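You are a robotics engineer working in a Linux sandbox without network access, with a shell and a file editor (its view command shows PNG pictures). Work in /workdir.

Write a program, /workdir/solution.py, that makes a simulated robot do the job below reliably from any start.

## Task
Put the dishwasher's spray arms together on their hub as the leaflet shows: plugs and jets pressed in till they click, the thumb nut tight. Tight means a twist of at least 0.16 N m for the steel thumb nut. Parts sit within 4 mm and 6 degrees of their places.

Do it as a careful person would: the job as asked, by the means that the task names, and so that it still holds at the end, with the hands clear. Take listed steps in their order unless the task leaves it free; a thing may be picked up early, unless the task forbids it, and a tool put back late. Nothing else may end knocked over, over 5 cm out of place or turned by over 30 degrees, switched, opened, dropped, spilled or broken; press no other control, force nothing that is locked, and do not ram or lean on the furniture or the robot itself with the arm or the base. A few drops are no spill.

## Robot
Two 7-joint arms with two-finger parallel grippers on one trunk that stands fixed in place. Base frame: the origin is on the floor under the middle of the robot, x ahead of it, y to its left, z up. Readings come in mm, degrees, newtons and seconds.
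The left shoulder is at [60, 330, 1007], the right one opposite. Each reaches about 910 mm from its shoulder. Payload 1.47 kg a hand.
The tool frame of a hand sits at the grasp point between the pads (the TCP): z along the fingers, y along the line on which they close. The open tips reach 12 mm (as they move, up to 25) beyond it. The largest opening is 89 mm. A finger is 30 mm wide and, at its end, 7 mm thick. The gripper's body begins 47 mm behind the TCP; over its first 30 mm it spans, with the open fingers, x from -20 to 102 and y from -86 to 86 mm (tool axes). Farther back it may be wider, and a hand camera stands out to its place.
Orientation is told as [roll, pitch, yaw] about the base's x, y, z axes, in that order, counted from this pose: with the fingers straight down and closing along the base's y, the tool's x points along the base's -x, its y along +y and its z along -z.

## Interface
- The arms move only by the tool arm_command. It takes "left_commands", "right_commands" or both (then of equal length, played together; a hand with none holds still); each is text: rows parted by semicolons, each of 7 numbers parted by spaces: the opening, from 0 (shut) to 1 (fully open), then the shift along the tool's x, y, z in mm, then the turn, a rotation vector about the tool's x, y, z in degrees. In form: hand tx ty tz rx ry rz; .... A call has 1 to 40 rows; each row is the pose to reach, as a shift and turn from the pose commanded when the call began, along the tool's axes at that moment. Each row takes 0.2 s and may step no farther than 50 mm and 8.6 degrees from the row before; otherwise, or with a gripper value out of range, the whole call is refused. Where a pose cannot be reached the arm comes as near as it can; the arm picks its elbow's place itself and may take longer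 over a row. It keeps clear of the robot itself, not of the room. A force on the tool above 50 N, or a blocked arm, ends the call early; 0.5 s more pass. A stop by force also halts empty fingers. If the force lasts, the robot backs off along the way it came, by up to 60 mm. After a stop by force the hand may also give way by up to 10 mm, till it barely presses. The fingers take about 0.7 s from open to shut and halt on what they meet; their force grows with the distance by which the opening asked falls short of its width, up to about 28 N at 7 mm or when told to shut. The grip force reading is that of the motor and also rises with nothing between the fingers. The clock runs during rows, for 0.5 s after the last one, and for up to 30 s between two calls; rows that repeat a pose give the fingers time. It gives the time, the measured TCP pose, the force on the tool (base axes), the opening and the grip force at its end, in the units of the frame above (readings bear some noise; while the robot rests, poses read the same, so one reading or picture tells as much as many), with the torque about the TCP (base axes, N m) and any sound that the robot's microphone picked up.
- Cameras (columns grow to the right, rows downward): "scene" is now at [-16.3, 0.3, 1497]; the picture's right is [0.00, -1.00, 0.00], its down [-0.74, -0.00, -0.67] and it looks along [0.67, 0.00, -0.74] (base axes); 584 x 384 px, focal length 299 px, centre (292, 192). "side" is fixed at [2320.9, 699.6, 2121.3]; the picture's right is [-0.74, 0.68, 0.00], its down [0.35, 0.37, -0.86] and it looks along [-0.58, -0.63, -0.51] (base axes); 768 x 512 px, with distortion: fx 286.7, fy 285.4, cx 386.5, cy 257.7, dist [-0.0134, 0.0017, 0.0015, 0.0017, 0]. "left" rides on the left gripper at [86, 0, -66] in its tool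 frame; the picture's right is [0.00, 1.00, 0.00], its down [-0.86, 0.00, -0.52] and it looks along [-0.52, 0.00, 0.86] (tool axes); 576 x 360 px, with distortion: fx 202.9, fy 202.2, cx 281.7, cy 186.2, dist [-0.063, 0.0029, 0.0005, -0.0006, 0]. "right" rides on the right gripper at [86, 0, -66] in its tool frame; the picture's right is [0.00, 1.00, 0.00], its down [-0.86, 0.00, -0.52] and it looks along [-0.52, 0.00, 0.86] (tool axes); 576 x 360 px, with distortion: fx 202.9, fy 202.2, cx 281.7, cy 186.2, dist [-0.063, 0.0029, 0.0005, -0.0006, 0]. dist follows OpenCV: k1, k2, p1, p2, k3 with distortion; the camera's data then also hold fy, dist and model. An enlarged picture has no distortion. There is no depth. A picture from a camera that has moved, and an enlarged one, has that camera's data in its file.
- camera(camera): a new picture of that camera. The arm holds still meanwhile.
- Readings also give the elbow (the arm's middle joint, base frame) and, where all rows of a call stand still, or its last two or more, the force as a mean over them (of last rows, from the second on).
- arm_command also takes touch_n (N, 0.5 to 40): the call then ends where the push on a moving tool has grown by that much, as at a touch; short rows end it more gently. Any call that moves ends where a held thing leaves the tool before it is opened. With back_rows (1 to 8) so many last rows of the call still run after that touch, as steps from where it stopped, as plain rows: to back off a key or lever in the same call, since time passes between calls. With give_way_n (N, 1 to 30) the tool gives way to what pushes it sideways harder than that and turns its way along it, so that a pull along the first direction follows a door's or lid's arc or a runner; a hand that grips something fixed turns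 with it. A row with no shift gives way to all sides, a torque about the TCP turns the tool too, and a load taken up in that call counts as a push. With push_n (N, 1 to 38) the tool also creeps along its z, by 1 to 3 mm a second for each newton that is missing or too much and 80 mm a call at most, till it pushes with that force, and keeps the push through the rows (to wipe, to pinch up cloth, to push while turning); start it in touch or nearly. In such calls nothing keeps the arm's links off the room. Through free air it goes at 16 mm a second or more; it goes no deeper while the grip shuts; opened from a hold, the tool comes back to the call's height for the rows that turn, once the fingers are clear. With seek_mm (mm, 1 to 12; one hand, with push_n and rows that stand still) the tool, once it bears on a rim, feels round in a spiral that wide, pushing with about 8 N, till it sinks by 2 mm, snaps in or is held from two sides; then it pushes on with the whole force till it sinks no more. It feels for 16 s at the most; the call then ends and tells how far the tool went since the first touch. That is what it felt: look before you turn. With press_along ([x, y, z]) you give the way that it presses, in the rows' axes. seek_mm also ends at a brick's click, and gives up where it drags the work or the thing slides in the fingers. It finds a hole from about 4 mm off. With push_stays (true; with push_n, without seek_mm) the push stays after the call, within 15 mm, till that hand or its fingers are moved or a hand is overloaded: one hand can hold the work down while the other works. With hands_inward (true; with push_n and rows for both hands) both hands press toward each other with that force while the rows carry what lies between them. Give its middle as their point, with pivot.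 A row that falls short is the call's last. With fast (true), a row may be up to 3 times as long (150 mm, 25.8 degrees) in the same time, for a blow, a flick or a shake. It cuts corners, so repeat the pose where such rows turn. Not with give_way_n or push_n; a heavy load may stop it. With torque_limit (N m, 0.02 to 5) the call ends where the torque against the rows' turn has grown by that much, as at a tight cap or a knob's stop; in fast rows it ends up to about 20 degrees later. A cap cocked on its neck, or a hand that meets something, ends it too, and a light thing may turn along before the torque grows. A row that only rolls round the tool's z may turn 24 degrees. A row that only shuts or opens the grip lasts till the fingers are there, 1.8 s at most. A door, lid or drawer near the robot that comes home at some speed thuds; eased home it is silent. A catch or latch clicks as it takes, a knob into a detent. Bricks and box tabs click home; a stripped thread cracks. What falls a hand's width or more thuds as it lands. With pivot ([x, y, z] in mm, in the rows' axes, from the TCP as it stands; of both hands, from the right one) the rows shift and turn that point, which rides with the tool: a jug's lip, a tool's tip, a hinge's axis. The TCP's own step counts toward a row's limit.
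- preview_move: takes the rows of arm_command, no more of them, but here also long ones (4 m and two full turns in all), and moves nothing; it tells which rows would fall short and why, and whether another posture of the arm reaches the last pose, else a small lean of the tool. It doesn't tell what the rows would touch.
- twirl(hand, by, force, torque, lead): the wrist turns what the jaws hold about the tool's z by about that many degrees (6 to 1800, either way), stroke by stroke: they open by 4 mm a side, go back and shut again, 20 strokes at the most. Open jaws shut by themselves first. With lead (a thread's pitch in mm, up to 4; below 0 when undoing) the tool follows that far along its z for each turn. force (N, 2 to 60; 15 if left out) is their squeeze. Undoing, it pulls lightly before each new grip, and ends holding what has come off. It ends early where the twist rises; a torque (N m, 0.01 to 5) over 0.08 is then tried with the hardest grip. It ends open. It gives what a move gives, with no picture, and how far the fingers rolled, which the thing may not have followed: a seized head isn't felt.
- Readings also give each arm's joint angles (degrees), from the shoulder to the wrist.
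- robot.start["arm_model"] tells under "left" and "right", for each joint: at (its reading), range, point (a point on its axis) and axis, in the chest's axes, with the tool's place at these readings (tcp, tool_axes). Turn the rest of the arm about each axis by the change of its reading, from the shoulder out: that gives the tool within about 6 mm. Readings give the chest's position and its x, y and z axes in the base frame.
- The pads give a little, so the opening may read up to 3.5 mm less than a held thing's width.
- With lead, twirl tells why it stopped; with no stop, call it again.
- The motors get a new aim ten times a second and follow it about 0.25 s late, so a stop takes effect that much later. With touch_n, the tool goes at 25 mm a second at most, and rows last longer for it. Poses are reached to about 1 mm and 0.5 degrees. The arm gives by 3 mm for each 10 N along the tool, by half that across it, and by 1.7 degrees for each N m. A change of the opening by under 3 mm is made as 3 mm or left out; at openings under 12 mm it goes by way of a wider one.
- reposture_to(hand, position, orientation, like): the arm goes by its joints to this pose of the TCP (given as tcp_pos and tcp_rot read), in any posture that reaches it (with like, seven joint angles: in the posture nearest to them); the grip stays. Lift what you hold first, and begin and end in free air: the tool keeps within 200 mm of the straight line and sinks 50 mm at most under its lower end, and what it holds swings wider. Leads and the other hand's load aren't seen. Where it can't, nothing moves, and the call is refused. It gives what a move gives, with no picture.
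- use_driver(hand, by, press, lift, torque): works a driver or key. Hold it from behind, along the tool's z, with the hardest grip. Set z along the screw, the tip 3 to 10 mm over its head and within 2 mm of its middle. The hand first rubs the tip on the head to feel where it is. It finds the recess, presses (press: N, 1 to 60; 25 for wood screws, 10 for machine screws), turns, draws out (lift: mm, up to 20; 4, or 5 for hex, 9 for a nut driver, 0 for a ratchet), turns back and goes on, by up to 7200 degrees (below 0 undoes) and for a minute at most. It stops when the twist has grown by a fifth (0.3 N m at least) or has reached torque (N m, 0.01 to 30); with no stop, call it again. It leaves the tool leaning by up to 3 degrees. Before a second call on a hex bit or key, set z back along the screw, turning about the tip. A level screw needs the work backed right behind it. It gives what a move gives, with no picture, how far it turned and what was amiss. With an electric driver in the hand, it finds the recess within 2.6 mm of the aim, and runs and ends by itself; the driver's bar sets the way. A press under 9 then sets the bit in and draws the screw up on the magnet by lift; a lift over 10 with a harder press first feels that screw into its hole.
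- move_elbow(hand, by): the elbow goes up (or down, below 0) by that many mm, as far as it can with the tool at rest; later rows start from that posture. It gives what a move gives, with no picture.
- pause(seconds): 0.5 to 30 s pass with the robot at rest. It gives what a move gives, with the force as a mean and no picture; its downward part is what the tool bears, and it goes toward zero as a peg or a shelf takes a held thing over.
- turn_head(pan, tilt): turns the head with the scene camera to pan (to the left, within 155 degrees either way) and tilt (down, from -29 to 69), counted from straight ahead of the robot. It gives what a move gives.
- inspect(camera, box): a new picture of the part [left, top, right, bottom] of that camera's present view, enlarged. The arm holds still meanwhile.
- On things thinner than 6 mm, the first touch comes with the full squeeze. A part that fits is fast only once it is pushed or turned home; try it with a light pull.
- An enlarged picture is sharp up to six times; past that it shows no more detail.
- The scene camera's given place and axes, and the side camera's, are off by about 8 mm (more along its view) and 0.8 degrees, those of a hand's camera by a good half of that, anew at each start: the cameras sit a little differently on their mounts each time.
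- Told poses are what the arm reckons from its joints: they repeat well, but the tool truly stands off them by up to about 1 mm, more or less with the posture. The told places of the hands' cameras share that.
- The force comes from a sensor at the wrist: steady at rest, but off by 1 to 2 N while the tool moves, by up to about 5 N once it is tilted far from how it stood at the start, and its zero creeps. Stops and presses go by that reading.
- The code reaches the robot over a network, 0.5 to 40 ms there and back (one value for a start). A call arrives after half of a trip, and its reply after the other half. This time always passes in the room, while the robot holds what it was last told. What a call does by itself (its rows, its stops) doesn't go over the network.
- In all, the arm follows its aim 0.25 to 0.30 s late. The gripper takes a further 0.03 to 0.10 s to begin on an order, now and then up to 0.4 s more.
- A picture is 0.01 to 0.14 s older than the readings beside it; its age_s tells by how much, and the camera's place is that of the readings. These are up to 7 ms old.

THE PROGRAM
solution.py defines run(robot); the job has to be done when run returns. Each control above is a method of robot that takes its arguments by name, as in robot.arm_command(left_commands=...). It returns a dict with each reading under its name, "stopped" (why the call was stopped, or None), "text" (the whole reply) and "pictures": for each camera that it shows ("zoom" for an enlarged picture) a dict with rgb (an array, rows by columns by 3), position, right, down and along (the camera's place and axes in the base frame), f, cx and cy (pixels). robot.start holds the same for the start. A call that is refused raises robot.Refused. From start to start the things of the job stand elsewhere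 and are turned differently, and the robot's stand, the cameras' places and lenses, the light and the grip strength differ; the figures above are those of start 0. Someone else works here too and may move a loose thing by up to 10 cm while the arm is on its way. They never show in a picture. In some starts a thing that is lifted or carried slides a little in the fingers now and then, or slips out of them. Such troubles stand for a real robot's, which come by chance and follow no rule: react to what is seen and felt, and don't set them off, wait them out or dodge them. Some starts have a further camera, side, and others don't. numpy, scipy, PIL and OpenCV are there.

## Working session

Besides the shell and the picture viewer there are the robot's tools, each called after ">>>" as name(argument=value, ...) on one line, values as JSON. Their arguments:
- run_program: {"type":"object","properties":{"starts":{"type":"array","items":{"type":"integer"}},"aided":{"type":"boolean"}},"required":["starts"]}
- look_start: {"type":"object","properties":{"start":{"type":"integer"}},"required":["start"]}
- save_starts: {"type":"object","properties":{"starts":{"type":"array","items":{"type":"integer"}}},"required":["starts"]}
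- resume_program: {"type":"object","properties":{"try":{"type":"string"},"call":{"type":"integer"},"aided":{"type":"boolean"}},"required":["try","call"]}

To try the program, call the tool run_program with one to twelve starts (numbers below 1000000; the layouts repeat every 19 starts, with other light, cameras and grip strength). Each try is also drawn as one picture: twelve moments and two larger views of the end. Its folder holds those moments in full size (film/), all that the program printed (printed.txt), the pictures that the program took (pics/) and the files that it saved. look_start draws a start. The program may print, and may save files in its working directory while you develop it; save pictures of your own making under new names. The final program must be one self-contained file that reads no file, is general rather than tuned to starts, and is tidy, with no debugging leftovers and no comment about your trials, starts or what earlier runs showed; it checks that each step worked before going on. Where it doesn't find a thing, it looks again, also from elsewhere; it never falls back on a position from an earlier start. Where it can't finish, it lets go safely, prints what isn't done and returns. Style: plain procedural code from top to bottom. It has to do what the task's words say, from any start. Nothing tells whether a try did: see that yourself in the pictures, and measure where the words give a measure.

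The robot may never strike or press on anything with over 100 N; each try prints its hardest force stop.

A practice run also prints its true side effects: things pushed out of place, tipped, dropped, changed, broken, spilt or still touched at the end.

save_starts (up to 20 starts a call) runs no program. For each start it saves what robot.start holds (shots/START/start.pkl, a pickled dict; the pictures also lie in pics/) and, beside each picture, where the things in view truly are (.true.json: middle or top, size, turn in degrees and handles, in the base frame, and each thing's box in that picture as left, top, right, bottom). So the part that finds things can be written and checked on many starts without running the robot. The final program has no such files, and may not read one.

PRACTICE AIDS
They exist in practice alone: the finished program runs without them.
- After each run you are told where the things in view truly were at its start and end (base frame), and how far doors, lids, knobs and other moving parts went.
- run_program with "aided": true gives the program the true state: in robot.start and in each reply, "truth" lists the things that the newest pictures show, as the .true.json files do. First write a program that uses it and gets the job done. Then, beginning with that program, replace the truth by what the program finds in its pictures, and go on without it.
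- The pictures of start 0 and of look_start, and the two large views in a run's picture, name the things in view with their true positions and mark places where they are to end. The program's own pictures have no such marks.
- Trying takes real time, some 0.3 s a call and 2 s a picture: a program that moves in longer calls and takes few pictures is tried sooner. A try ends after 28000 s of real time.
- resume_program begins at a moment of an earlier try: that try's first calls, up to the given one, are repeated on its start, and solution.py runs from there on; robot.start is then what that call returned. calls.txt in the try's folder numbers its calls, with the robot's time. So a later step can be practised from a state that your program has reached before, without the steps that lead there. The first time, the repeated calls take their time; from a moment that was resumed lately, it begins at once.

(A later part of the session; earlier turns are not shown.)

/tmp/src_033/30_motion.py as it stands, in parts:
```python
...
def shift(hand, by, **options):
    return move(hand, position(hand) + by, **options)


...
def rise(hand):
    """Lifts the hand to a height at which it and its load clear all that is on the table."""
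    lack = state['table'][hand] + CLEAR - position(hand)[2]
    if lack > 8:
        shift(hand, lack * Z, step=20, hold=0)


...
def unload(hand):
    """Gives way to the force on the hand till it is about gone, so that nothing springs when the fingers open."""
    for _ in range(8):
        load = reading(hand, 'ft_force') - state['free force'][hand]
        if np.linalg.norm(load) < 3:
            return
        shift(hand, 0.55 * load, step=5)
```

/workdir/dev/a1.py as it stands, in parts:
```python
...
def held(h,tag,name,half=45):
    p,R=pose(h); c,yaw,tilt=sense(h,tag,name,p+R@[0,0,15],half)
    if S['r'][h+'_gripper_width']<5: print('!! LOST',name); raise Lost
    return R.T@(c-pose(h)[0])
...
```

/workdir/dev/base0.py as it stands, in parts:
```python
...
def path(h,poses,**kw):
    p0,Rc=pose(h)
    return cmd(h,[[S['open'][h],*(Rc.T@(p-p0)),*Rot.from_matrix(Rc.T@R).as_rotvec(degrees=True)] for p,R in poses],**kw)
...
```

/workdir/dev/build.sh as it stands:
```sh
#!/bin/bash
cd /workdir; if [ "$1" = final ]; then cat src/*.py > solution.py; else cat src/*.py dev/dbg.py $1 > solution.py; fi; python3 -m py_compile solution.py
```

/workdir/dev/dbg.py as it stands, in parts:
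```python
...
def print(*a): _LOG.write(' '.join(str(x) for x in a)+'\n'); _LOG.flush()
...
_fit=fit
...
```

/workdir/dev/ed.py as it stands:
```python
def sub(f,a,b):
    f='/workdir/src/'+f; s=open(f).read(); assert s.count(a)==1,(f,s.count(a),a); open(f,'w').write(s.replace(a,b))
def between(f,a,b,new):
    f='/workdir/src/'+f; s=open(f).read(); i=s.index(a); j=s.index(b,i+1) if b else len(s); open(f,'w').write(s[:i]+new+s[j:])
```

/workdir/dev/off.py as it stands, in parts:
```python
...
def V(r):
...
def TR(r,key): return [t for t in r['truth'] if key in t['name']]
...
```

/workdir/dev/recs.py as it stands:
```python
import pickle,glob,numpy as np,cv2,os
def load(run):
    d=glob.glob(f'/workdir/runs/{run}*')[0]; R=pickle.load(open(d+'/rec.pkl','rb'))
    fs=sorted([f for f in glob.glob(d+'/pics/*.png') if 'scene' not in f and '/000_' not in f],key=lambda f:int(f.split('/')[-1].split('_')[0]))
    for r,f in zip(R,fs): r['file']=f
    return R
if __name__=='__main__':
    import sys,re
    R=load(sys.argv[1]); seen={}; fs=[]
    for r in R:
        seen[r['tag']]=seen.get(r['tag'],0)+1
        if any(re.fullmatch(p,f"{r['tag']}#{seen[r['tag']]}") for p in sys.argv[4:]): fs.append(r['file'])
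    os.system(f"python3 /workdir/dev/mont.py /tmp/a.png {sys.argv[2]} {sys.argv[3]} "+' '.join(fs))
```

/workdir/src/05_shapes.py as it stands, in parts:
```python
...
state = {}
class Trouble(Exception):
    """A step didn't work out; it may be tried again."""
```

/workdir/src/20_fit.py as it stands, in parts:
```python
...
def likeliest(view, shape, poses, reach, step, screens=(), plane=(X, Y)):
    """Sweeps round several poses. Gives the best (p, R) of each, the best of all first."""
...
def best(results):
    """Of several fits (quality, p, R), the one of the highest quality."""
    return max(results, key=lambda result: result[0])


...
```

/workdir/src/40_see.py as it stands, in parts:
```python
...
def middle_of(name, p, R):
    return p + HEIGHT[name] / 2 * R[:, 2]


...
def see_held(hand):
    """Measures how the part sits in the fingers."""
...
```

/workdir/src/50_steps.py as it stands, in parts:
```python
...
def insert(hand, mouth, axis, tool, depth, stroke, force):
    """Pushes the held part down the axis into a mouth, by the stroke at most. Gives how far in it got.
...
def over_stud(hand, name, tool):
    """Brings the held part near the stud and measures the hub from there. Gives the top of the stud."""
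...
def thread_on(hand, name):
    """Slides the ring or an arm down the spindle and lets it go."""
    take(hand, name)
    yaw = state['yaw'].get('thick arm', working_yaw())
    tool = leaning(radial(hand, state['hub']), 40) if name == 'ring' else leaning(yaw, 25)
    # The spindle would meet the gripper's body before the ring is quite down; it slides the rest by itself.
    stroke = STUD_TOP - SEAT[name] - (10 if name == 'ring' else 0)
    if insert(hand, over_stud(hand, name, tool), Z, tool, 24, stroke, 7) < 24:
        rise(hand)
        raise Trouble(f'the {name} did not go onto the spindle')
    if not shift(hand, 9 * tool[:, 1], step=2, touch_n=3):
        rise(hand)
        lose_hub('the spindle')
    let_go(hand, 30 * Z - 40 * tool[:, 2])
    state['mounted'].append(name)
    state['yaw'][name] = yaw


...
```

```bash
cd /workdir && cat > dev/t_held.py <<'EOF'
import sys,time; sys.path.insert(0,'/workdir/dev')
exec(open('/workdir/dev/off.py').read().split("if __name__")[0])
import os,copy
runs=[os.path.basename(d) for d in sorted(glob.glob('/workdir/runs/0*')) if os.path.basename(d)[:3] in sys.argv[1].split(',')]
NM={'ring':'ring','thick arm':'thick','thin arm':'thin','plug':'plug','blue jet':'blue','yellow jet':'yellow','nut':'nut'}
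out={}; _fit=fit; F=[]
def fit(*a,**k): o=_fit(*a,**k); F.append(o); return o
for run in runs:
    for i,r in enumerate(load(run)):
        if r['tag']!='see_held' or not r['fits']: continue
        state.clear(); state.update(copy.deepcopy(r['state'])); v=V(r); look=lambda *a,**k:v; pose=lambda h:r['pose']; h=r['h']
        name=state['held'][h]['name']; F.clear()
        try: see_held(h)
        except Trouble: print(run,i,name,'REJECTED',[round(f[0],2) for f in F]); continue
        H=state['held'][h]; p,R=r['pose']; m=p+R@middle_of(name,H['p'],H['R'])
        f=max(r['fits'],key=lambda x:x['q']); m0=middle_of(name,f['p'],f['R'])
        T=TR(r,NM[name])
        if not T: continue
        c=min((np.array(t['centre']) for t in T),key=lambda c:np.linalg.norm(c-m)); q=max(x[0] for x in F)
        out.setdefault(name.split()[-1] if 'jet' in name else name,[]).append([q,*(m-c),*(m0-c)])
        if np.linalg.norm(m-m0)>1.2: print(run,i,name,[round(float(x[0]),2) for x in F],'new',m-c,'old',m0-c)
for k,a in out.items():
    a=np.array(a); print(k,len(a),'q',a[:,0].min().round(2),a[:,0].mean().round(2),'new',a[:,1:4].mean(0),a[:,1:4].std(0),'old',a[:,4:].mean(0),a[:,4:].std(0))
EOF
cat > /tmp/e.py <<'EOF'
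import sys; sys.path.insert(0,'/workdir/dev')
from ed import *
between('40_see.py',"    q, Q = likeliest(view, shape, [(p + R @ held['p']","    if quality < 0.25:",'''    poses = [(p + R @ (held['p'] + slid * Z), R @ held['R']) for slid in (0, 5, 10)]
    quality, q, Q = best(fit(view, shape, q, Q, [2, 1, 2, 0, 2, 0], frame=R, span=1.5)
                         for q, Q in likeliest(view, shape, poses, 12, 1.0, plane=plane))
''')
EOF
python3 /tmp/e.py; time python3 dev/t_held.py 027,029,034,035
```

```text
027_start0 47 thick arm [0.63, 0.61, 0.63] new [ 0.42  2.08 -1.42] old [0.37 0.31 0.81]
027_start0 128 nut [0.67, 0.72, 0.64] new [ 1.23 -0.53 -3.71] old [ 1.32 -0.31 -2.22]
027_start2 47 thick arm [0.58, 0.62, 0.6] new [ 0.03  1.01 -1.15] old [-0.41 -0.36  0.62]
027_start2 50 thick arm [0.62, 0.63, 0.56] new [-0.2  -0.83  1.7 ] old [ 0.14 -1.12  4.45]
027_start2 128 nut [0.62, 0.62, 0.55] new [-0.91 -0.77 -3.02] old [-0.51 -0.74 -1.14]
027_start2 131 nut [0.68, 0.67, 0.66] new [-1.13 -0.19 -4.61] old [-0.5   0.62 -0.94]
027_start4 47 thick arm [0.72, 0.7, 0.73] new [ 0.13  0.62 -2.37] old [ 0.01 -1.57  0.17]
027_start4 50 thick arm [0.73, 0.62, 0.57] new [ 0.19 -2.23  1.01] old [ 0.26 -2.43  3.15]
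027_start4 82 thin arm [0.73, 0.74, 0.59] new [ 0.18 -1.82  1.91] old [ 0.51 -2.28  4.74]
027_start4 133 nut [0.67, 0.68, 0.64] new [-0.06 -0.71 -5.37] old [ 1.02 -0.22 -1.41]
029_start11 118 yellow jet [0.75, 0.8, 0.79] new [ 0.47  0.04 -3.44] old [ 0.59  0.15 -1.91]
029_start11 130 nut [0.65, 0.65, 0.71] new [0.67 1.37 0.01] old [ 0.45  1.09 -2.7 ]
029_start12 36 ring [0.75, 0.73, 0.71] new [-0.77  0.19 -4.49] old [-0.83  0.35 -2.66]
029_start12 91 blue jet [0.81, 0.81, 0.68] new [-0.94  0.29 -3.65] old [-0.77  0.31 -2.18]
029_start12 129 nut [0.64, 0.67, 0.66] new [-0.53 -0.56 -4.48] old [ 0.06  0.39 -0.62]
029_start13 100 blue jet [0.77, 0.7, 0.78] new [-1.34  0.52 -5.35] old [-1.05  0.8  -3.45]
029_start5 47 thick arm [0.4, 0.39, 0.37] new [ 0.22 -2.54 11.77] old [ 0.97 -4.12 17.99]
029_start5 55 thick arm [0.6, 0.58, 0.61] new [-0.57  1.22 -3.58] old [-1.05 -0.5  -1.67]
029_start5 58 thick arm [0.66, 0.68, 0.51] new [ 0.08 -0.58 -0.24] old [ 0.22 -0.8   2.21]
029_start7 79 plug [0.66, 0.67, 0.6] new [ 1.45 -0.17 -2.95] old [ 0.15  0.35 -1.94]
029_start7 115 blue jet [0.75, 0.7, 0.74] new [-0.55  0.93 -3.95] old [-0.1   1.15 -1.69]
029_start7 143 nut [0.63, 0.67, 0.64] new [-0.02  1.   -3.19] old [ 0.49  0.96 -0.82]
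034_start102 116 yellow jet [0.84, 0.76, 0.83] new [ 0.11 -0.58 -2.64] old [ 0.22 -0.49 -1.19]
034_start102 126 nut [0.72, 0.67, 0.69] new [-0.04  0.05 -2.46] old [0.47 0.92 1.21]
034_start113 36 ring [0.7, 0.69, 0.5] new [ 0.22 -0.38 -4.15] old [ 0.51 -0.51  0.95]
034_start113 47 thick arm [0.61, 0.6, 0.6] new [ 0.49  2.49 -2.12] old [ 0.14  1.41 -0.73]
034_start114 85 thin arm [0.59, 0.49, 0.37] new [-0.   -0.74  0.13] old [ 2.09 -2.1   7.15]
034_start114 133 nut [0.72, 0.68, 0.69] new [-1.02  0.96 -3.15] old [-0.64  1.44 -1.21]
034_start115 47 thick arm [0.58, 0.62, 0.6] new [ 0.37  2.11 -2.29] old [-0.12  0.65 -0.42]
034_start115 126 nut [0.69, 0.67, 0.68] new [-0.19  0.   -5.04] old [-0.1   0.87 -2.13]
034_start116 107 yellow jet [0.8, 0.8, 0.73] new [ 0.63 -1.67 -4.8 ] old [ 0.87 -1.54 -3.26]
034_start116 115 yellow jet [0.77, 0.78, 0.69] new [ 0.83 -1.35 -4.51] old [ 1.05 -1.24 -2.91]
034_start118 127 nut [0.73, 0.69, 0.69] new [-1.05 -0.6  -4.39] old [-0.8   0.17 -1.46]
035_start201 74 plug [0.7, 0.72, 0.61] new [ 1.94 -0.43 -3.27] old [ 0.63  0.15 -2.23]
035_start201 96 blue jet [0.8, 0.81, 0.74] new [ 0.07  0.24 -4.66] old [ 0.24  0.21 -3.22]
035_start201 104 blue jet [0.8, 0.8, 0.74] new [-0.43  1.09 -5.33] old [-0.17  1.08 -3.7 ]
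035_start201 129 nut [0.64, 0.65, 0.64] new [-0.97  0.51 -5.81] old [-0.01  0.51 -2.9 ]
035_start203 47 thick arm [0.65, 0.64, 0.66] new [-0.91  0.97 -2.64] old [-1.19 -0.74 -0.68]
035_start203 129 nut [0.72, 0.7, 0.69] new [-0.97 -0.09 -3.35] old [-0.7   0.44 -1.39]
035_start204 102 yellow jet [0.81, 0.82, 0.74] new [ 0.09 -1.65 -4.19] old [ 0.28 -1.63 -2.94]
035_start204 110 yellow jet [0.79, 0.79, 0.72] new [ 0.7  -0.95 -4.83] old [ 0.93 -0.89 -3.39]
035_start204 119 nut [0.64, 0.62, 0.6] new [ 0.12 -1.23 -5.56] old [ 1.03 -1.2  -2.82]
035_start205 50 thick arm [0.65, 0.67, 0.55] new [-0.29  0.44  0.18] old [ 0.05 -0.01  4.05]
035_start205 92 blue jet [0.74, 0.64, 0.75] new [ 0.04  0.25 -4.8 ] old [ 0.32  0.46 -3.07]
035_start206 123 nut [0.69, 0.67, 0.63] new [-0.28 -0.63 -5.84] old [ 0.63 -0.62 -2.8 ]
035_start207 36 ring [0.72, 0.73, 0.7] new [-0.11 -0.8  -1.94] old [-0.13 -0.57 -0.28]
035_start207 47 thick arm [0.58, 0.62, 0.61] new [-0.45  0.54 -3.24] old [-0.87 -1.2  -1.08]
035_start208 36 ring [0.65, 0.6, 0.63] new [-0.14 -2.06 -3.45] old [-0.28 -1.9  -1.78]
035_start208 47 thick arm [0.69, 0.69, 0.71] new [-0.23  1.83 -1.66] old [-0.37 -0.24  0.6 ]
035_start208 101 blue jet [0.81, 0.73, 0.8] new [-0.87 -2.29 -2.41] old [-0.79 -2.21 -1.14]
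035_start208 109 yellow jet [0.64, 0.78, 0.78] new [-0.76 -1.91 -3.45] old [-0.67 -1.83 -2.01]
035_start210 47 thick arm [0.57, 0.57, 0.58] new [-0.43  1.88 -2.41] old [-0.69  0.08 -0.06]
035_start210 102 blue jet [0.8, 0.72, 0.8] new [-0.42 -0.18 -4.93] old [-0.07  0.13 -3.27]
035_start210 124 nut [0.66, 0.66, 0.67] new [-0.38 -0.18 -3.57] old [-0.21  0.04 -2.05]
035_start211 136 nut [0.65, 0.62, 0.59] new [ 0.51 -0.07 -2.87] old [ 0.82 -0.4  -1.38]
035_start211 139 nut [0.68, 0.65, 0.67] new [ 0.15  0.   -2.97] old [ 0.42  0.76 -0.28]
035_start212 133 nut [0.71, 0.67, 0.69] new [-1.12 -1.16 -6.06] old [-0.81 -0.27 -3.3 ]
ring 64 q 0.61 0.75 new [ 0.31 -0.02 -3.02] [0.55 0.78 1.2 ] old [ 0.33  0.01 -2.68] [0.55 0.78 1.24]
thick arm 66 q 0.4 0.65 new [-0.01 -0.2  -0.07] [0.53 1.06 1.8 ] old [-0.03 -0.5   0.51] [0.57 0.91 2.4 ]
plug 129 q 0.54 0.68 new [ 0.18 -0.18 -2.08] [0.66 0.83 0.99] old [ 0.15 -0.17 -2.05] [0.62 0.83 0.97]
thin arm 65 q 0.59 0.69 new [-0.02 -0.53  0.26] [0.56 0.73 0.75] old [ 0.02 -0.58  0.44] [0.62 0.77 1.23]
jet 256 q 0.72 0.81 new [ 0.02 -0.08 -2.58] [0.58 0.77 1.01] old [ 0.03 -0.07 -2.49] [0.58 0.77 0.93]
nut 64 q 0.59 0.67 new [-0.01 -0.   -2.5 ] [0.61 0.76 1.47] old [ 0.13  0.11 -1.75] [0.56 0.76 0.97]
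real	0m51.955s
user	0m50.732s
sys	0m0.877s
```

```bash
cd /workdir && cat > /tmp/e.py <<'EOF'
import sys; sys.path.insert(0,'/workdir/dev')
from ed import *
between('40_see.py',"    poses = [(p + R @ (held['p'] + slid","    if quality < 0.25:",'''    expected = p + R @ held['p']
    poses = [(expected + slid * R[:, 2], R @ held['R']) for slid in (0, 5, 10)]
    fits = [fit(view, shape, q, Q, [2, 1, 2, 0, 2, 0], frame=R, span=1.5)
            for q, Q in likeliest(view, shape, poses, 12, 1.0, plane=plane)]
    quality, q, Q = max(fits, key=lambda result: result[0] - 0.022 * np.linalg.norm(result[1] - expected))
''')
sub('50_steps.py','''    if insert(hand, over_stud(hand, name, tool), Z, tool, 24, stroke, 7) < 24:
        rise(hand)
        raise Trouble(f'the {name} did not go onto the spindle')
''','''    top = over_stud(hand, name, tool)
    sunk = insert(hand, top, Z, tool, 24, stroke, 7)
    if sunk < 24:
        rise(hand)
        raise Trouble(f'the {name} did not go onto the spindle')
    if sunk < stroke - 5:  # it rubbed on the spindle and has been eased off it
        shift(hand, (sunk - stroke) * Z, step=2, touch_n=7)
        unload(hand)
''')
EOF
python3 /tmp/e.py; time python3 dev/t_held.py 027,029,034,035
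```

```text
027_start0 128 nut [0.67, 0.72, 0.64] new [ 1.23 -0.53 -3.71] old [ 1.32 -0.31 -2.22]
027_start2 50 thick arm [0.62, 0.63, 0.56] new [-0.2  -0.83  1.7 ] old [ 0.14 -1.12  4.45]
027_start2 128 nut [0.62, 0.62, 0.55] new [-0.91 -0.77 -3.02] old [-0.51 -0.74 -1.14]
027_start4 50 thick arm [0.73, 0.62, 0.57] new [ 0.19 -2.23  1.01] old [ 0.26 -2.43  3.15]
027_start4 82 thin arm [0.73, 0.74, 0.59] new [ 0.18 -1.82  1.91] old [ 0.51 -2.28  4.74]
029_start11 130 nut [0.65, 0.65, 0.71] new [0.67 1.37 0.01] old [ 0.45  1.09 -2.7 ]
029_start5 58 thick arm [0.66, 0.68, 0.51] new [ 0.08 -0.58 -0.24] old [ 0.22 -0.8   2.21]
029_start7 79 plug [0.66, 0.67, 0.6] new [ 1.45 -0.17 -2.95] old [ 0.15  0.35 -1.94]
029_start7 143 nut [0.63, 0.67, 0.64] new [-0.02  1.   -3.19] old [ 0.49  0.96 -0.82]
034_start113 36 ring [0.7, 0.69, 0.5] new [ 0.18 -0.09 -2.56] old [ 0.51 -0.51  0.95]
034_start114 85 thin arm [0.59, 0.49, 0.37] new [-0.   -0.74  0.13] old [ 2.09 -2.1   7.15]
035_start201 74 plug [0.7, 0.72, 0.61] new [ 1.94 -0.43 -3.27] old [ 0.63  0.15 -2.23]
035_start205 50 thick arm [0.65, 0.67, 0.55] new [-0.29  0.44  0.18] old [ 0.05 -0.01  4.05]
035_start206 123 nut [0.69, 0.67, 0.63] new [-0.28 -0.63 -5.84] old [ 0.63 -0.62 -2.8 ]
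035_start210 124 nut [0.66, 0.66, 0.67] new [-0.38 -0.18 -3.57] old [-0.21  0.04 -2.05]
035_start211 136 nut [0.65, 0.62, 0.59] new [ 0.51 -0.07 -2.87] old [ 0.82 -0.4  -1.38]
ring 64 q 0.61 0.75 new [ 0.31  0.01 -2.81] [0.56 0.77 1.14] old [ 0.33  0.01 -2.68] [0.55 0.78 1.24]
thick arm 66 q 0.4 0.65 new [-0.05 -0.48  0.34] [0.57 0.9  2.28] old [-0.03 -0.5   0.51] [0.57 0.91 2.4 ]
plug 129 q 0.54 0.68 new [ 0.18 -0.18 -2.08] [0.66 0.83 0.98] old [ 0.15 -0.17 -2.05] [0.62 0.83 0.97]
thin arm 65 q 0.59 0.69 new [-0.02 -0.54  0.27] [0.56 0.73 0.75] old [ 0.02 -0.58  0.44] [0.62 0.77 1.23]
jet 256 q 0.72 0.81 new [ 0.03 -0.07 -2.49] [0.58 0.77 0.93] old [ 0.03 -0.07 -2.49] [0.58 0.77 0.93]
nut 64 q 0.59 0.67 new [ 0.08  0.11 -1.96] [0.58 0.76 1.14] old [ 0.13  0.11 -1.75] [0.56 0.76 0.97]
real	0m54.222s
user	0m52.773s
sys	0m1.440s
```

```bash
cd /workdir && dev/build.sh && python3 dev/lint.py; wc -l src/*.py solution.py; cat src/00_head.py src/05_shapes.py
```

```text
unused top: {'run'}
long: [] lines 1395
    14 src/00_head.py
    51 src/05_shapes.py
    52 src/10_geometry.py
   214 src/20_fit.py
   153 src/30_motion.py
   266 src/40_see.py
   645 src/50_steps.py
  1476 solution.py
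  2871 total
"""Puts the dishwasher's spray arms together on their hub.

In the leaflet's order: bearing ring, thick arm, its two plugs, thin arm, its four jets (blue outside, yellow
inside), thumb nut. Every part is found by fitting its shape to pictures from the hands' cameras. Each step is
checked by sight, force or sound, and tried again if it did not work.

Units: mm, degrees, N and N m, in the base frame. A pose is a position p and a matrix R of axes.
"""
import cv2
import numpy as np
from scipy.optimize import least_squares
from scipy.spatial.transform import Rotation

X, Y, Z = np.eye(3)


def drum(low, high, radius, at=0.0):
    """An upright cylinder (foot, axis, length, radius); with no height, just a circle."""
    return at * X + low * Z, Z, high - low, radius


def tube(start, end, radius, height):
    return start * X + height * Z, X, end - start, radius


# The parts' shapes in mm. Each goes into its seat along its -z, with its origin in front.
SOCKETS = (170, -170, 80, -80)
JET = [drum(0, 9, 4), drum(9, 20, 8), drum(25, 25, 5), drum(25, 25, 1.5)]
SHAPES = {
    'hub': [drum(1, 7.5, 85), drum(11, 11, 30), drum(20, 35, 21.8), drum(35, 120, 8), drum(122.5, 122.5, 7),
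            drum(122.5, 128, 4), drum(129, 129, 2.9)],
    'ring': [drum(0, 12, 19.8), drum(12, 12, 8.5)],
    'thick arm': [drum(0, 38, 23.7), drum(38, 38, 8.7), tube(-205, 205, 15.2, 19),
                  tube(-205, -205, 11.8, 19), tube(205, 205, 11.8, 19)],
    'thin arm': [drum(0, 36, 17.7), drum(36, 36, 8.7), tube(-202, 202, 6, 18)]
                + [part for at in SOCKETS for part in (drum(20, 29.5, 8.2, at), drum(29.5, 29.5, 4.9, at))],
    'plug': [drum(0, 0, 10), drum(2, 11, 11.4), drum(11, 27, 16.8), drum(29, 29, 15)],
    'blue jet': JET,
    'yellow jet': JET,
    'nut': [drum(0, 14, 16.6), drum(17, 17, 15.95)],
}
OPEN_END = [drum(-150, 0, 15.2), drum(-15.4, -15.4, 15.2), drum(0, 0, 11.8)]
PLUGGED_END = [drum(-150, 5, 15.2), drum(1, 17, 16.8), drum(19, 19, 15)]
EMPTY_SOCKET = [drum(0, 0, 8.2), drum(0, 0, 4.9)]
FILLED_SOCKET = [drum(1, 12, 8), drum(17, 17, 5), drum(17, 17, 1.5)]
HEIGHT = {'ring': 12, 'thick arm': 38, 'thin arm': 36, 'plug': 29, 'blue jet': 25, 'yellow jet': 25, 'nut': 17}
WIDTH = {'ring': 40, 'thick arm': 48, 'thin arm': 36, 'plug': 34, 'blue jet': 16, 'yellow jet': 16, 'nut': 34}
SEAT = {'ring': 35, 'thick arm': 47, 'thin arm': 85, 'nut': 122}  # undersides above the table, once mounted
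GRIP_HEIGHT = {'ring': 2.5, 'thick arm': 18, 'thin arm': 16, 'blue jet': 11.5, 'yellow jet': 11.5, 'nut': 4.5}
HUB_RADIUS, STUD_TOP, TRAY_FLOOR, TUBE_HEIGHT, TUBE_END, PLUG_STUB, SOCKET_TOP = 85, 129, 4, 19, 205, 11, 29.5
PITCH = 1.25
TIGHT = 0.16  # N m

SHOULDER = {'left': np.array([60.0, 330.0, 1007.0]), 'right': np.array([60.0, -330.0, 1007.0])}
WRIST = 247  # behind the TCP
CLEAR = 190  # the height above the table at which the hands cross it
HANDS = ('right', 'left')
SIDE = {'left': 1, 'right': -1}
OTHER = {'left': 'right', 'right': 'left'}

state = {}


class Trouble(Exception):
    """A step didn't work out; it may be tried again."""
```

```bash
cd /workdir && cat src/10_geometry.py src/20_fit.py src/30_motion.py
```

```text
# ---------------------------------------------------------------- geometry

def turn(axis, degrees):
    return Rotation.from_rotvec(np.multiply(axis, degrees), degrees=True).as_matrix()


def rotvec(R):
    return Rotation.from_matrix(R).as_rotvec(degrees=True)


def heading(degrees):
    return turn(Z, degrees) @ X


def bearing(vector):
    return np.degrees(np.arctan2(vector[1], vector[0]))


def wrap(degrees, period=360):
    return (degrees + period / 2) % period - period / 2


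def level(vector):
    return np.array([vector[0], vector[1], 0.0])


def leaning(toward, lean):
    """Tool axes: fingers down, leaning toward a bearing, the camera on the upper side."""
    return turn(Z, toward) @ turn(Y, -lean) @ np.diag([1.0, -1.0, -1.0])


def tip_length(width):
    """How far the fingertips reach beyond the TCP at this opening."""
    return np.sqrt(55 ** 2 - (width / 2 - 8.9) ** 2) - 30.0


def lowest_corner(R, width):
    """The lowest corner of the pads, from the TCP."""
    return R @ np.array([-15.0 if R[2, 0] > 0 else 15.0, 0.0, tip_length(width)])


def radial(hand, point):
    return bearing(point - SHOULDER[hand])


def slack(hand, p, R):
    """How many mm of reach the arm has to spare at this pose."""
    wrist = p - WRIST * R[:, 2] - SHOULDER[hand]
    along = wrist @ R[:, 2]
    return 645 - np.hypot(along, np.linalg.norm(wrist - along * R[:, 2]) - 76)


# ---------------------------------------------------------------- fitting shapes to pictures

def placed(shape, p, R):
    """A shape's drums, moved by p and R."""
    return [(p + R @ foot, R @ axis, length, radius) for foot, axis, length, radius in shape]


def hidden(points, eye, drums):
    """Which points have one of the drums between them and the eye."""
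    result = np.zeros(len(points), bool)
    sight = eye - points
    for foot, axis, length, radius in drums:
        if length < 1:
            continue
        height, climb = (points - foot) @ axis, sight @ axis + 1e-9
        off, drift = points - foot - np.outer(height, axis), sight - np.outer(climb, axis)
        a, b = (drift * drift).sum(1) + 1e-9, (off * drift).sum(1)
        root = np.sqrt(np.maximum(b * b - a * ((off * off).sum(1) - (radius - 0.25) ** 2), 0))
        ends = np.sort([(0.25 - height) / climb, (length - 0.25 - height) / climb], axis=0)
        enter = np.maximum(np.maximum((-b - root) / a, ends[0]), 0)
        result |= enter < np.minimum(np.minimum((root - b) / a, ends[1]), 1)
    return result


def outline(drums, eye, screens, spacing):
    """Points and tangents of the rims and flanks of the drums that the eye can see."""
    points, tangents = [], []
    for foot, axis, length, radius in drums:
        across = np.cross(axis, eye - foot) + 1e-9
        across /= np.linalg.norm(across)
        facing = np.cross(across, axis)
        count = int(np.clip(2 * np.pi * radius / spacing, 12, 80))
        angles = (np.arange(count)[:, None] + 0.5) * 2 * np.pi / count
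        for height in {0, length}:
            points.append(foot + height * axis + radius * (np.cos(angles) * facing + np.sin(angles) * across))
            tangents.append(np.cos(angles) * across - np.sin(angles) * facing)
        near = radius / ((eye - foot) @ facing + 1e-9)
        if length > 4 and near < 0.9:
            count = int(np.clip(length / spacing / 2, 2, 100))
            heights = (np.arange(count)[:, None] + 0.5) * length / count
            for side in (-across, across):
                points.append(foot + heights * axis + radius * (near * facing + np.sqrt(1 - near * near) * side))
                tangents.append(np.tile(axis, (count, 1)))
    points, tangents = np.vstack(points), np.vstack(tangents)
    seen = ~hidden(points, eye, list(drums) + list(screens))
    return points[seen], tangents[seen]


def project(view, points):
    d = (points - view['eye']) @ view['axes'].T
    return view['centre'] + view['f'] * d[..., :2] / np.maximum(d[..., 2:], 1.0)


def in_picture(view, points):
    pixels = project(view, points)
    return ((pixels > 0) & (pixels < view['free'].shape[::-1])).all(-1)


def sight_point(view, pixel, z):
    """Where the line of sight through a pixel meets the height z."""
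    ray = np.append((pixel - view['centre']) / view['f'], 1.0) @ view['axes']
    return view['eye'] + ray * (z - view['eye'][2]) / min(ray[2], -0.01)


def pixel_size(view, point):
    return max((point - view['eye']) @ view['axes'][2], 30.0) / view['f']


def normals_in(view, points, tangents):
    along = project(view, points + 0.1 * tangents) - project(view, points)
    return along[:, ::-1] * [1, -1] / (np.linalg.norm(along, axis=1, keepdims=True) + 1e-9)


def sample(image, pixels):
    """The image's values at these pixels; zero outside it."""
    flat = (pixels.reshape(-1, pixels.shape[-2], 2) - 0.5).astype(np.float32)
    return cv2.remap(image, flat, None, cv2.INTER_LINEAR).reshape(pixels.shape[:-1] + image.shape[2:])


def edge_field(view, blur):
    """Per pixel: the strength (0 to 1) of the edge there, as a vector at twice its normal's angle."""
    blur = max(0.7, round(blur * 2) / 2)
    if blur not in view['fields']:
        image = cv2.GaussianBlur(view['tone'], (0, 0), blur)
        gx, gy = (cv2.Sobel(image, -1, dx, 1 - dx, scale=0.125) for dx in (1, 0))
        xx, xy, yy = (gx * gx).sum(2), (gx * gy).sum(2), (gy * gy).sum(2)
        floor = 4 * np.median(xx + yy) + (0.012 / blur) ** 2
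        view['fields'][blur] = np.dstack([xx - yy, 2 * xy]) / (xx + yy + floor)[..., None]
    return view['fields'][blur]


def sweep(view, shape, p, R, reach, step, screens=(), plane=(X, Y)):
    """Slides a shape's outline over a grid round p. Gives the places and how well each lies on edges."""
    points, tangents = outline(placed(shape, p, R), view['eye'], screens, 3 * step)
    ticks = np.arange(-(reach // step), reach // step + 1) * step
    shifts = ticks[:, None, None] * plane[0] + ticks[None, :, None] * plane[1]
    inside = in_picture(view, points)
    if inside.sum() < 4:
        return p + shifts, np.zeros(shifts.shape[:2])
    points, tangents = points[inside], tangents[inside]
    n = normals_in(view, points, tangents)
    doubled = np.column_stack([n[:, 0] ** 2 - n[:, 1] ** 2, 2 * n[:, 0] * n[:, 1]])
    pixels = project(view, points + shifts[:, :, None])
    free = sample(view['free'], pixels)
    match = (sample(edge_field(view, 0.6 * step / pixel_size(view, p)), pixels) * doubled).sum(-1) * free
    return p + shifts, match.sum(-1) / np.maximum(free.sum(-1), 0.6 * len(points))


def likeliest(view, shape, poses, reach, step, screens=(), plane=(X, Y)):
    """Sweeps round several poses. Gives the best (p, R) of each, the best of all first."""
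    results = []
    for p, R in poses:
        places, scores = sweep(view, shape, p, R, reach, step, screens, plane)
        results.append((scores.max(), places.reshape(-1, 3)[scores.argmax()], R))
    return [result[1:] for result in sorted(results, key=lambda result: -result[0])]


def best(results):
    """Of several fits (quality, p, R), the one of the highest quality."""
    return max(results, key=lambda result: result[0])


def find_edges(view, points, tangents, span):
    """Per outline point: its pixel, its normal, the way to the nearest clear edge, and that edge's strength."""
    pixels, normals = project(view, points), normals_in(view, points, tangents)
    ticks = np.arange(-np.ceil(2 * span) - 3, np.ceil(2 * span) + 4) / 2
    probes = pixels[:, None] + normals[:, None] * ticks[:, None]
    sideways = normals[:, None, ::-1] * [1.5, -1.5]
    profile = sum(sample(view['smooth'], probes + k * sideways) for k in (-1, 0, 1)) / 3
    slope = np.linalg.norm(profile[:, 4:] - profile[:, :-4], axis=2) / 2
    ticks = ticks[2:-2]
    middle = slope[:, 1:-1]
    peaks = (middle >= slope[:, :-2]) & (middle > slope[:, 2:])
    pick = (peaks * middle * np.exp(-1.2 * (ticks[1:-1] / span) ** 2)).argmax(1)
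    row = np.arange(len(points))
    before, top, after = slope[row, pick], middle[row, pick], slope[row, pick + 2]
    way = ticks[pick + 1] + 0.25 * np.clip((after - before) / (2 * top - before - after + 1e-9), -1, 1)
    strength = peaks[row, pick] * top ** 2 / (top ** 2 + view['grain'] ** 2)
    return pixels, normals, way, strength


def fit(view, shape, p, R, freedom, screens=(), frame=np.eye(3), span=2.5):
    """Pulls a shape onto the picture's edges. Gives (quality, p, R).

    freedom tells how far it may plausibly shift along (mm) and turn about (degrees) the frame's axes;
    quality is the share of its outline that ends up on an edge."""
    freedom, total, quality = np.array(freedom, float), np.zeros(6), 0.0
    size = pixel_size(view, p)
    for reach in (span, span, 0.7 * span, 0.45 * span, 0.8, 0.8, 0.6, 0.6):
        points, tangents = outline(placed(shape, p, R), view['eye'], screens, 7 * size)
        count = in_picture(view, points).sum()
        free = sample(view['free'], project(view, points)) > 0.9 if count else []
        if np.sum(free) < 12:
            return 0.0, p, R
        points, tangents = points[free], tangents[free]
        reach = max(reach / size, 2.0)
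        pixels, normals, way, strength = find_edges(view, points, tangents, reach)
        motions = list(frame.T) + [np.cross(axis, points - p) * np.pi / 180 for axis in frame.T]
        slopes = np.column_stack([((project(view, points + 0.1 * m) - pixels) * normals).sum(1) * 10
                                  for m in motions]) * freedom
        change = np.zeros(6)
        for _ in range(4):
            weight = strength / (1 + ((way - slopes @ change) / (0.4 * reach)) ** 2) ** 2 * (size / 0.6) ** 2
            change = np.linalg.solve(slopes.T @ (slopes * weight[:, None]) + np.eye(6),
                                     slopes.T @ (weight * way) - total)
        total += change
        p, R = p + frame @ (change * freedom)[:3], turn(frame @ (change * freedom)[3:], 1) @ R
        close = np.exp(-((way - slopes @ change) / max(0.5 / size, 1.0)) ** 2)
        quality = (strength * close).sum() / max(len(points), 0.5 * count)
    return quality, p, R


def make_view(picture, correction):
    """Readies a picture for fitting, with the camera's place corrected."""
    axes = np.array([picture['right'], picture['down'], picture['along']], float)
    tone = np.sqrt(np.asarray(picture['rgb'], np.float32) / 255 + 0.01)
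    smooth = cv2.GaussianBlur(tone, (0, 0), 1.0)
    return {'eye': np.array(picture['position'], float) + correction[:3] @ axes,
            'axes': turn(correction[3:], 1).T @ axes, 'f': picture['f'],
            'centre': np.array([picture['cx'], picture['cy']]), 'rgb': picture['rgb'], 'tone': tone,
            'smooth': smooth, 'fields': {}, 'free': np.ones(tone.shape[:2], np.float32),
            'grain': 0.003 + 1.2 * np.median(np.linalg.norm(smooth[2:] - smooth[:-2], axis=2))}


def block_out(view, points):
    """Marks the hull of these points as a part of the picture that shows nothing of the table."""
    cv2.fillConvexPoly(view['free'], cv2.convexHull(project(view, points).astype(np.int32)), 0.0)


def block_hand(view, p, R, width):
    tip = tip_length(width)
    boxes = [(-20, 25, -90, 90, -80, -47)]
    for side in (-1, 1):
        for x, inner, outer, front in ((15.5, -0.5, 8, 0.5), (15.5, 4, 14, -14), (15, 2, 40, -36)):
            boxes.append((-x, x, side * (width / 2 + inner), side * (width / 2 + outer), -50, tip + front))
    for box in boxes:
        corners = np.array([[x, y, z] for x in box[0:2] for y in box[2:4] for z in box[4:6]], float)
        block_out(view, p + corners @ R.T)


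def solve_mount(sightings):
    """From one point's fits in many views: the camera's shift and turn on its mount, the point, the misfit."""
    def misses(unknown):
        result = []
        for eye, axes, point in sightings:
            told = axes @ (point - eye)
            miss = turn(unknown[3:6], 1) @ told + unknown[:3] - axes @ (unknown[6:] - eye)
            ray = told / np.linalg.norm(told)
            result.append((miss - 0.8 * ray * (miss @ ray)) / 0.4)
        return np.concatenate(result + [unknown[:3] / 4, unknown[3:6] / 0.45])
    solved = least_squares(misses, np.append(np.zeros(6), sightings[0][2]), loss='soft_l1', f_scale=2.0)
    return solved.x[:6], solved.x[6:], 0.4 * np.abs(solved.fun[:-6]).max()


# ---------------------------------------------------------------- moving

def call(control, **arguments):
    """Works one of the robot's controls, keeps its readings and counts the clicks heard."""
    reply = getattr(state['robot'], control)(**arguments)
    state['readings'].update(reply)
    for remark in reply['text'].lower().splitlines():
        if remark.startswith('heard'):
            state['clicks'] += remark.count('snap') + remark.count('click')
    return reply


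def reading(hand, name):
    return np.array(state['readings'][f'{hand}_{name}'], float)


def pose(hand):
    R = Rotation.from_euler('xyz', reading(hand, 'tcp_rot'), degrees=True).as_matrix()
    return reading(hand, 'tcp_pos'), R @ np.diag([-1.0, 1.0, -1.0])


def position(hand):
    return reading(hand, 'tcp_pos')


def rows(hand, poses):
    p0, R0 = pose(hand)
    opening = min(state['opening'][hand] / 88.8, 1.0)
    return '; '.join(' '.join(f'{v:.3f}' for v in (opening, *(p - p0) @ R0, *rotvec(R0.T @ R))) for p, R in poses)


def line(hand, p, R, step, hold):
    """Evenly spaced poses from where the hand is to p and R."""
    p0, R0 = pose(hand)
    swing = np.zeros(3) if R is None else rotvec(R @ R0.T)
    count = int(np.clip(np.ceil(max(np.linalg.norm(p - p0) / step, np.linalg.norm(swing) / 7)), 1, 40 - hold))
    return [(p0 + (p - p0) * k / count, turn(swing, k / count) @ R0) for k in [*range(1, count + 1)] + [count] * hold]


def follow(hand, poses, **options):
    """Runs the hand through the poses. Tells whether it was stopped on the way."""
    reply = call('arm_command', **{hand + '_commands': rows(hand, poses)}, **options)
    check_held(hand)
    return bool(reply['stopped'])


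def both_follow(paths, **options):
    call('arm_command', **{hand + '_commands': rows(hand, paths[hand]) for hand in HANDS}, **options)


def check_held(hand):
    held = state['held'][hand]
    if held and reading(hand, 'gripper_width') < 0.6 * WIDTH[held['name']]:
        state['held'][hand] = None
        raise Trouble(f"the {held['name']} slipped out of the fingers")


def move(hand, p, R=None, step=30, hold=1, **options):
    return follow(hand, line(hand, p, R, step, hold), **options)


def shift(hand, by, **options):
    return move(hand, position(hand) + by, **options)


def set_fingers(hand, opening):
    state['opening'][hand] = opening
    if opening:
        state['held'][hand] = None
    follow(hand, [pose(hand)])
    return reading(hand, 'gripper_width')


def reposture(hand, p, R):
    """Goes to a pose by the joints, in the posture with the elbow up and the wrist unwound.

    Long straight moves would wind the arm up, where they pass near a singular posture."""
    angles = Rotation.from_matrix(R @ np.diag([-1.0, 1.0, -1.0])).as_euler('xyz', degrees=True)
    toward = radial(hand, p - WRIST * R[:, 2])
    like = [-SIDE[hand] * toward, 20, 0, 110, 0, 25, SIDE[hand] * np.clip(wrap(bearing(R[:, 0]) - toward), -170, 170)]
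    for _ in range(2):
        try:
            call('reposture_to', hand=hand, position=p.tolist(), orientation=angles.tolist(), like=like)
            break
        except state['robot'].Refused:
            call('move_elbow', hand=hand, by=120)
    else:
        move(hand, p, R)
    check_held(hand)


def arrive(hand, p, R, step=30):
    """A straight move that has to get there."""
    move(hand, p, R, step)
    if np.linalg.norm(position(hand) - p) > 3:
        move(hand, p, R, step)
    if np.linalg.norm(position(hand) - p) > 6 or np.linalg.norm(rotvec(R @ pose(hand)[1].T)) > 4:
        raise Trouble(f'the {hand} hand did not get to where it was sent')


def rise(hand):
    """Lifts the hand to a height at which it and its load clear all that is on the table."""
    lack = state['table'][hand] + CLEAR - position(hand)[2]
    if lack > 8:
        shift(hand, lack * Z, step=20, hold=0)


def cross(hand, p, R):
    """Rises and crosses the table by the joints, in legs so short that their arcs stay near the straight line."""
    rise(hand)
    p0, R0 = pose(hand)
    swing = rotvec(R @ R0.T)
    legs = 1 + int((np.linalg.norm(p - p0) + 3 * np.linalg.norm(swing)) / 350)
    for k in range(1, legs + 1):
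        reposture(hand, p0 + (p - p0) * k / legs, turn(swing, k / legs) @ R0)


def travel(hand, p, R, opening=None):
    """Goes to a pose by way of the clear height."""
    if np.linalg.norm(level(p - position(hand))) > 40 or np.linalg.norm(rotvec(R @ pose(hand)[1].T)) > 25:
        cross(hand, p + max(state['table'][hand] + CLEAR - p[2], 0) * Z, R)
    if np.linalg.norm(p - position(hand)) > 50:
        reposture(hand, p, R)
    state['opening'][hand] = opening or state['opening'][hand]
    arrive(hand, p, R)


def park(hand):
    """Takes the hand out of the way, to its own side."""
    p, R = np.array([470.0, 430.0 * SIDE[hand], 980.0]), leaning(10 * SIDE[hand], 15)
    if np.linalg.norm(position(hand) - p) > 20:
        cross(hand, p, R)


def creep(hand, p, R, direction, stations):
    """Comes up to a pose along a direction, mending the sideways error at each station short of it."""
    for short in stations:
        arrive(hand, p - short * direction, R, step=15)


def note_free_force(hand):
    state['free force'][hand] = reading(hand, 'ft_force')


def unload(hand):
    """Gives way to the force on the hand till it is about gone, so that nothing springs when the fingers open."""
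    for _ in range(8):
        load = reading(hand, 'ft_force') - state['free force'][hand]
        if np.linalg.norm(load) < 3:
            return
        shift(hand, 0.55 * load, step=5)
```

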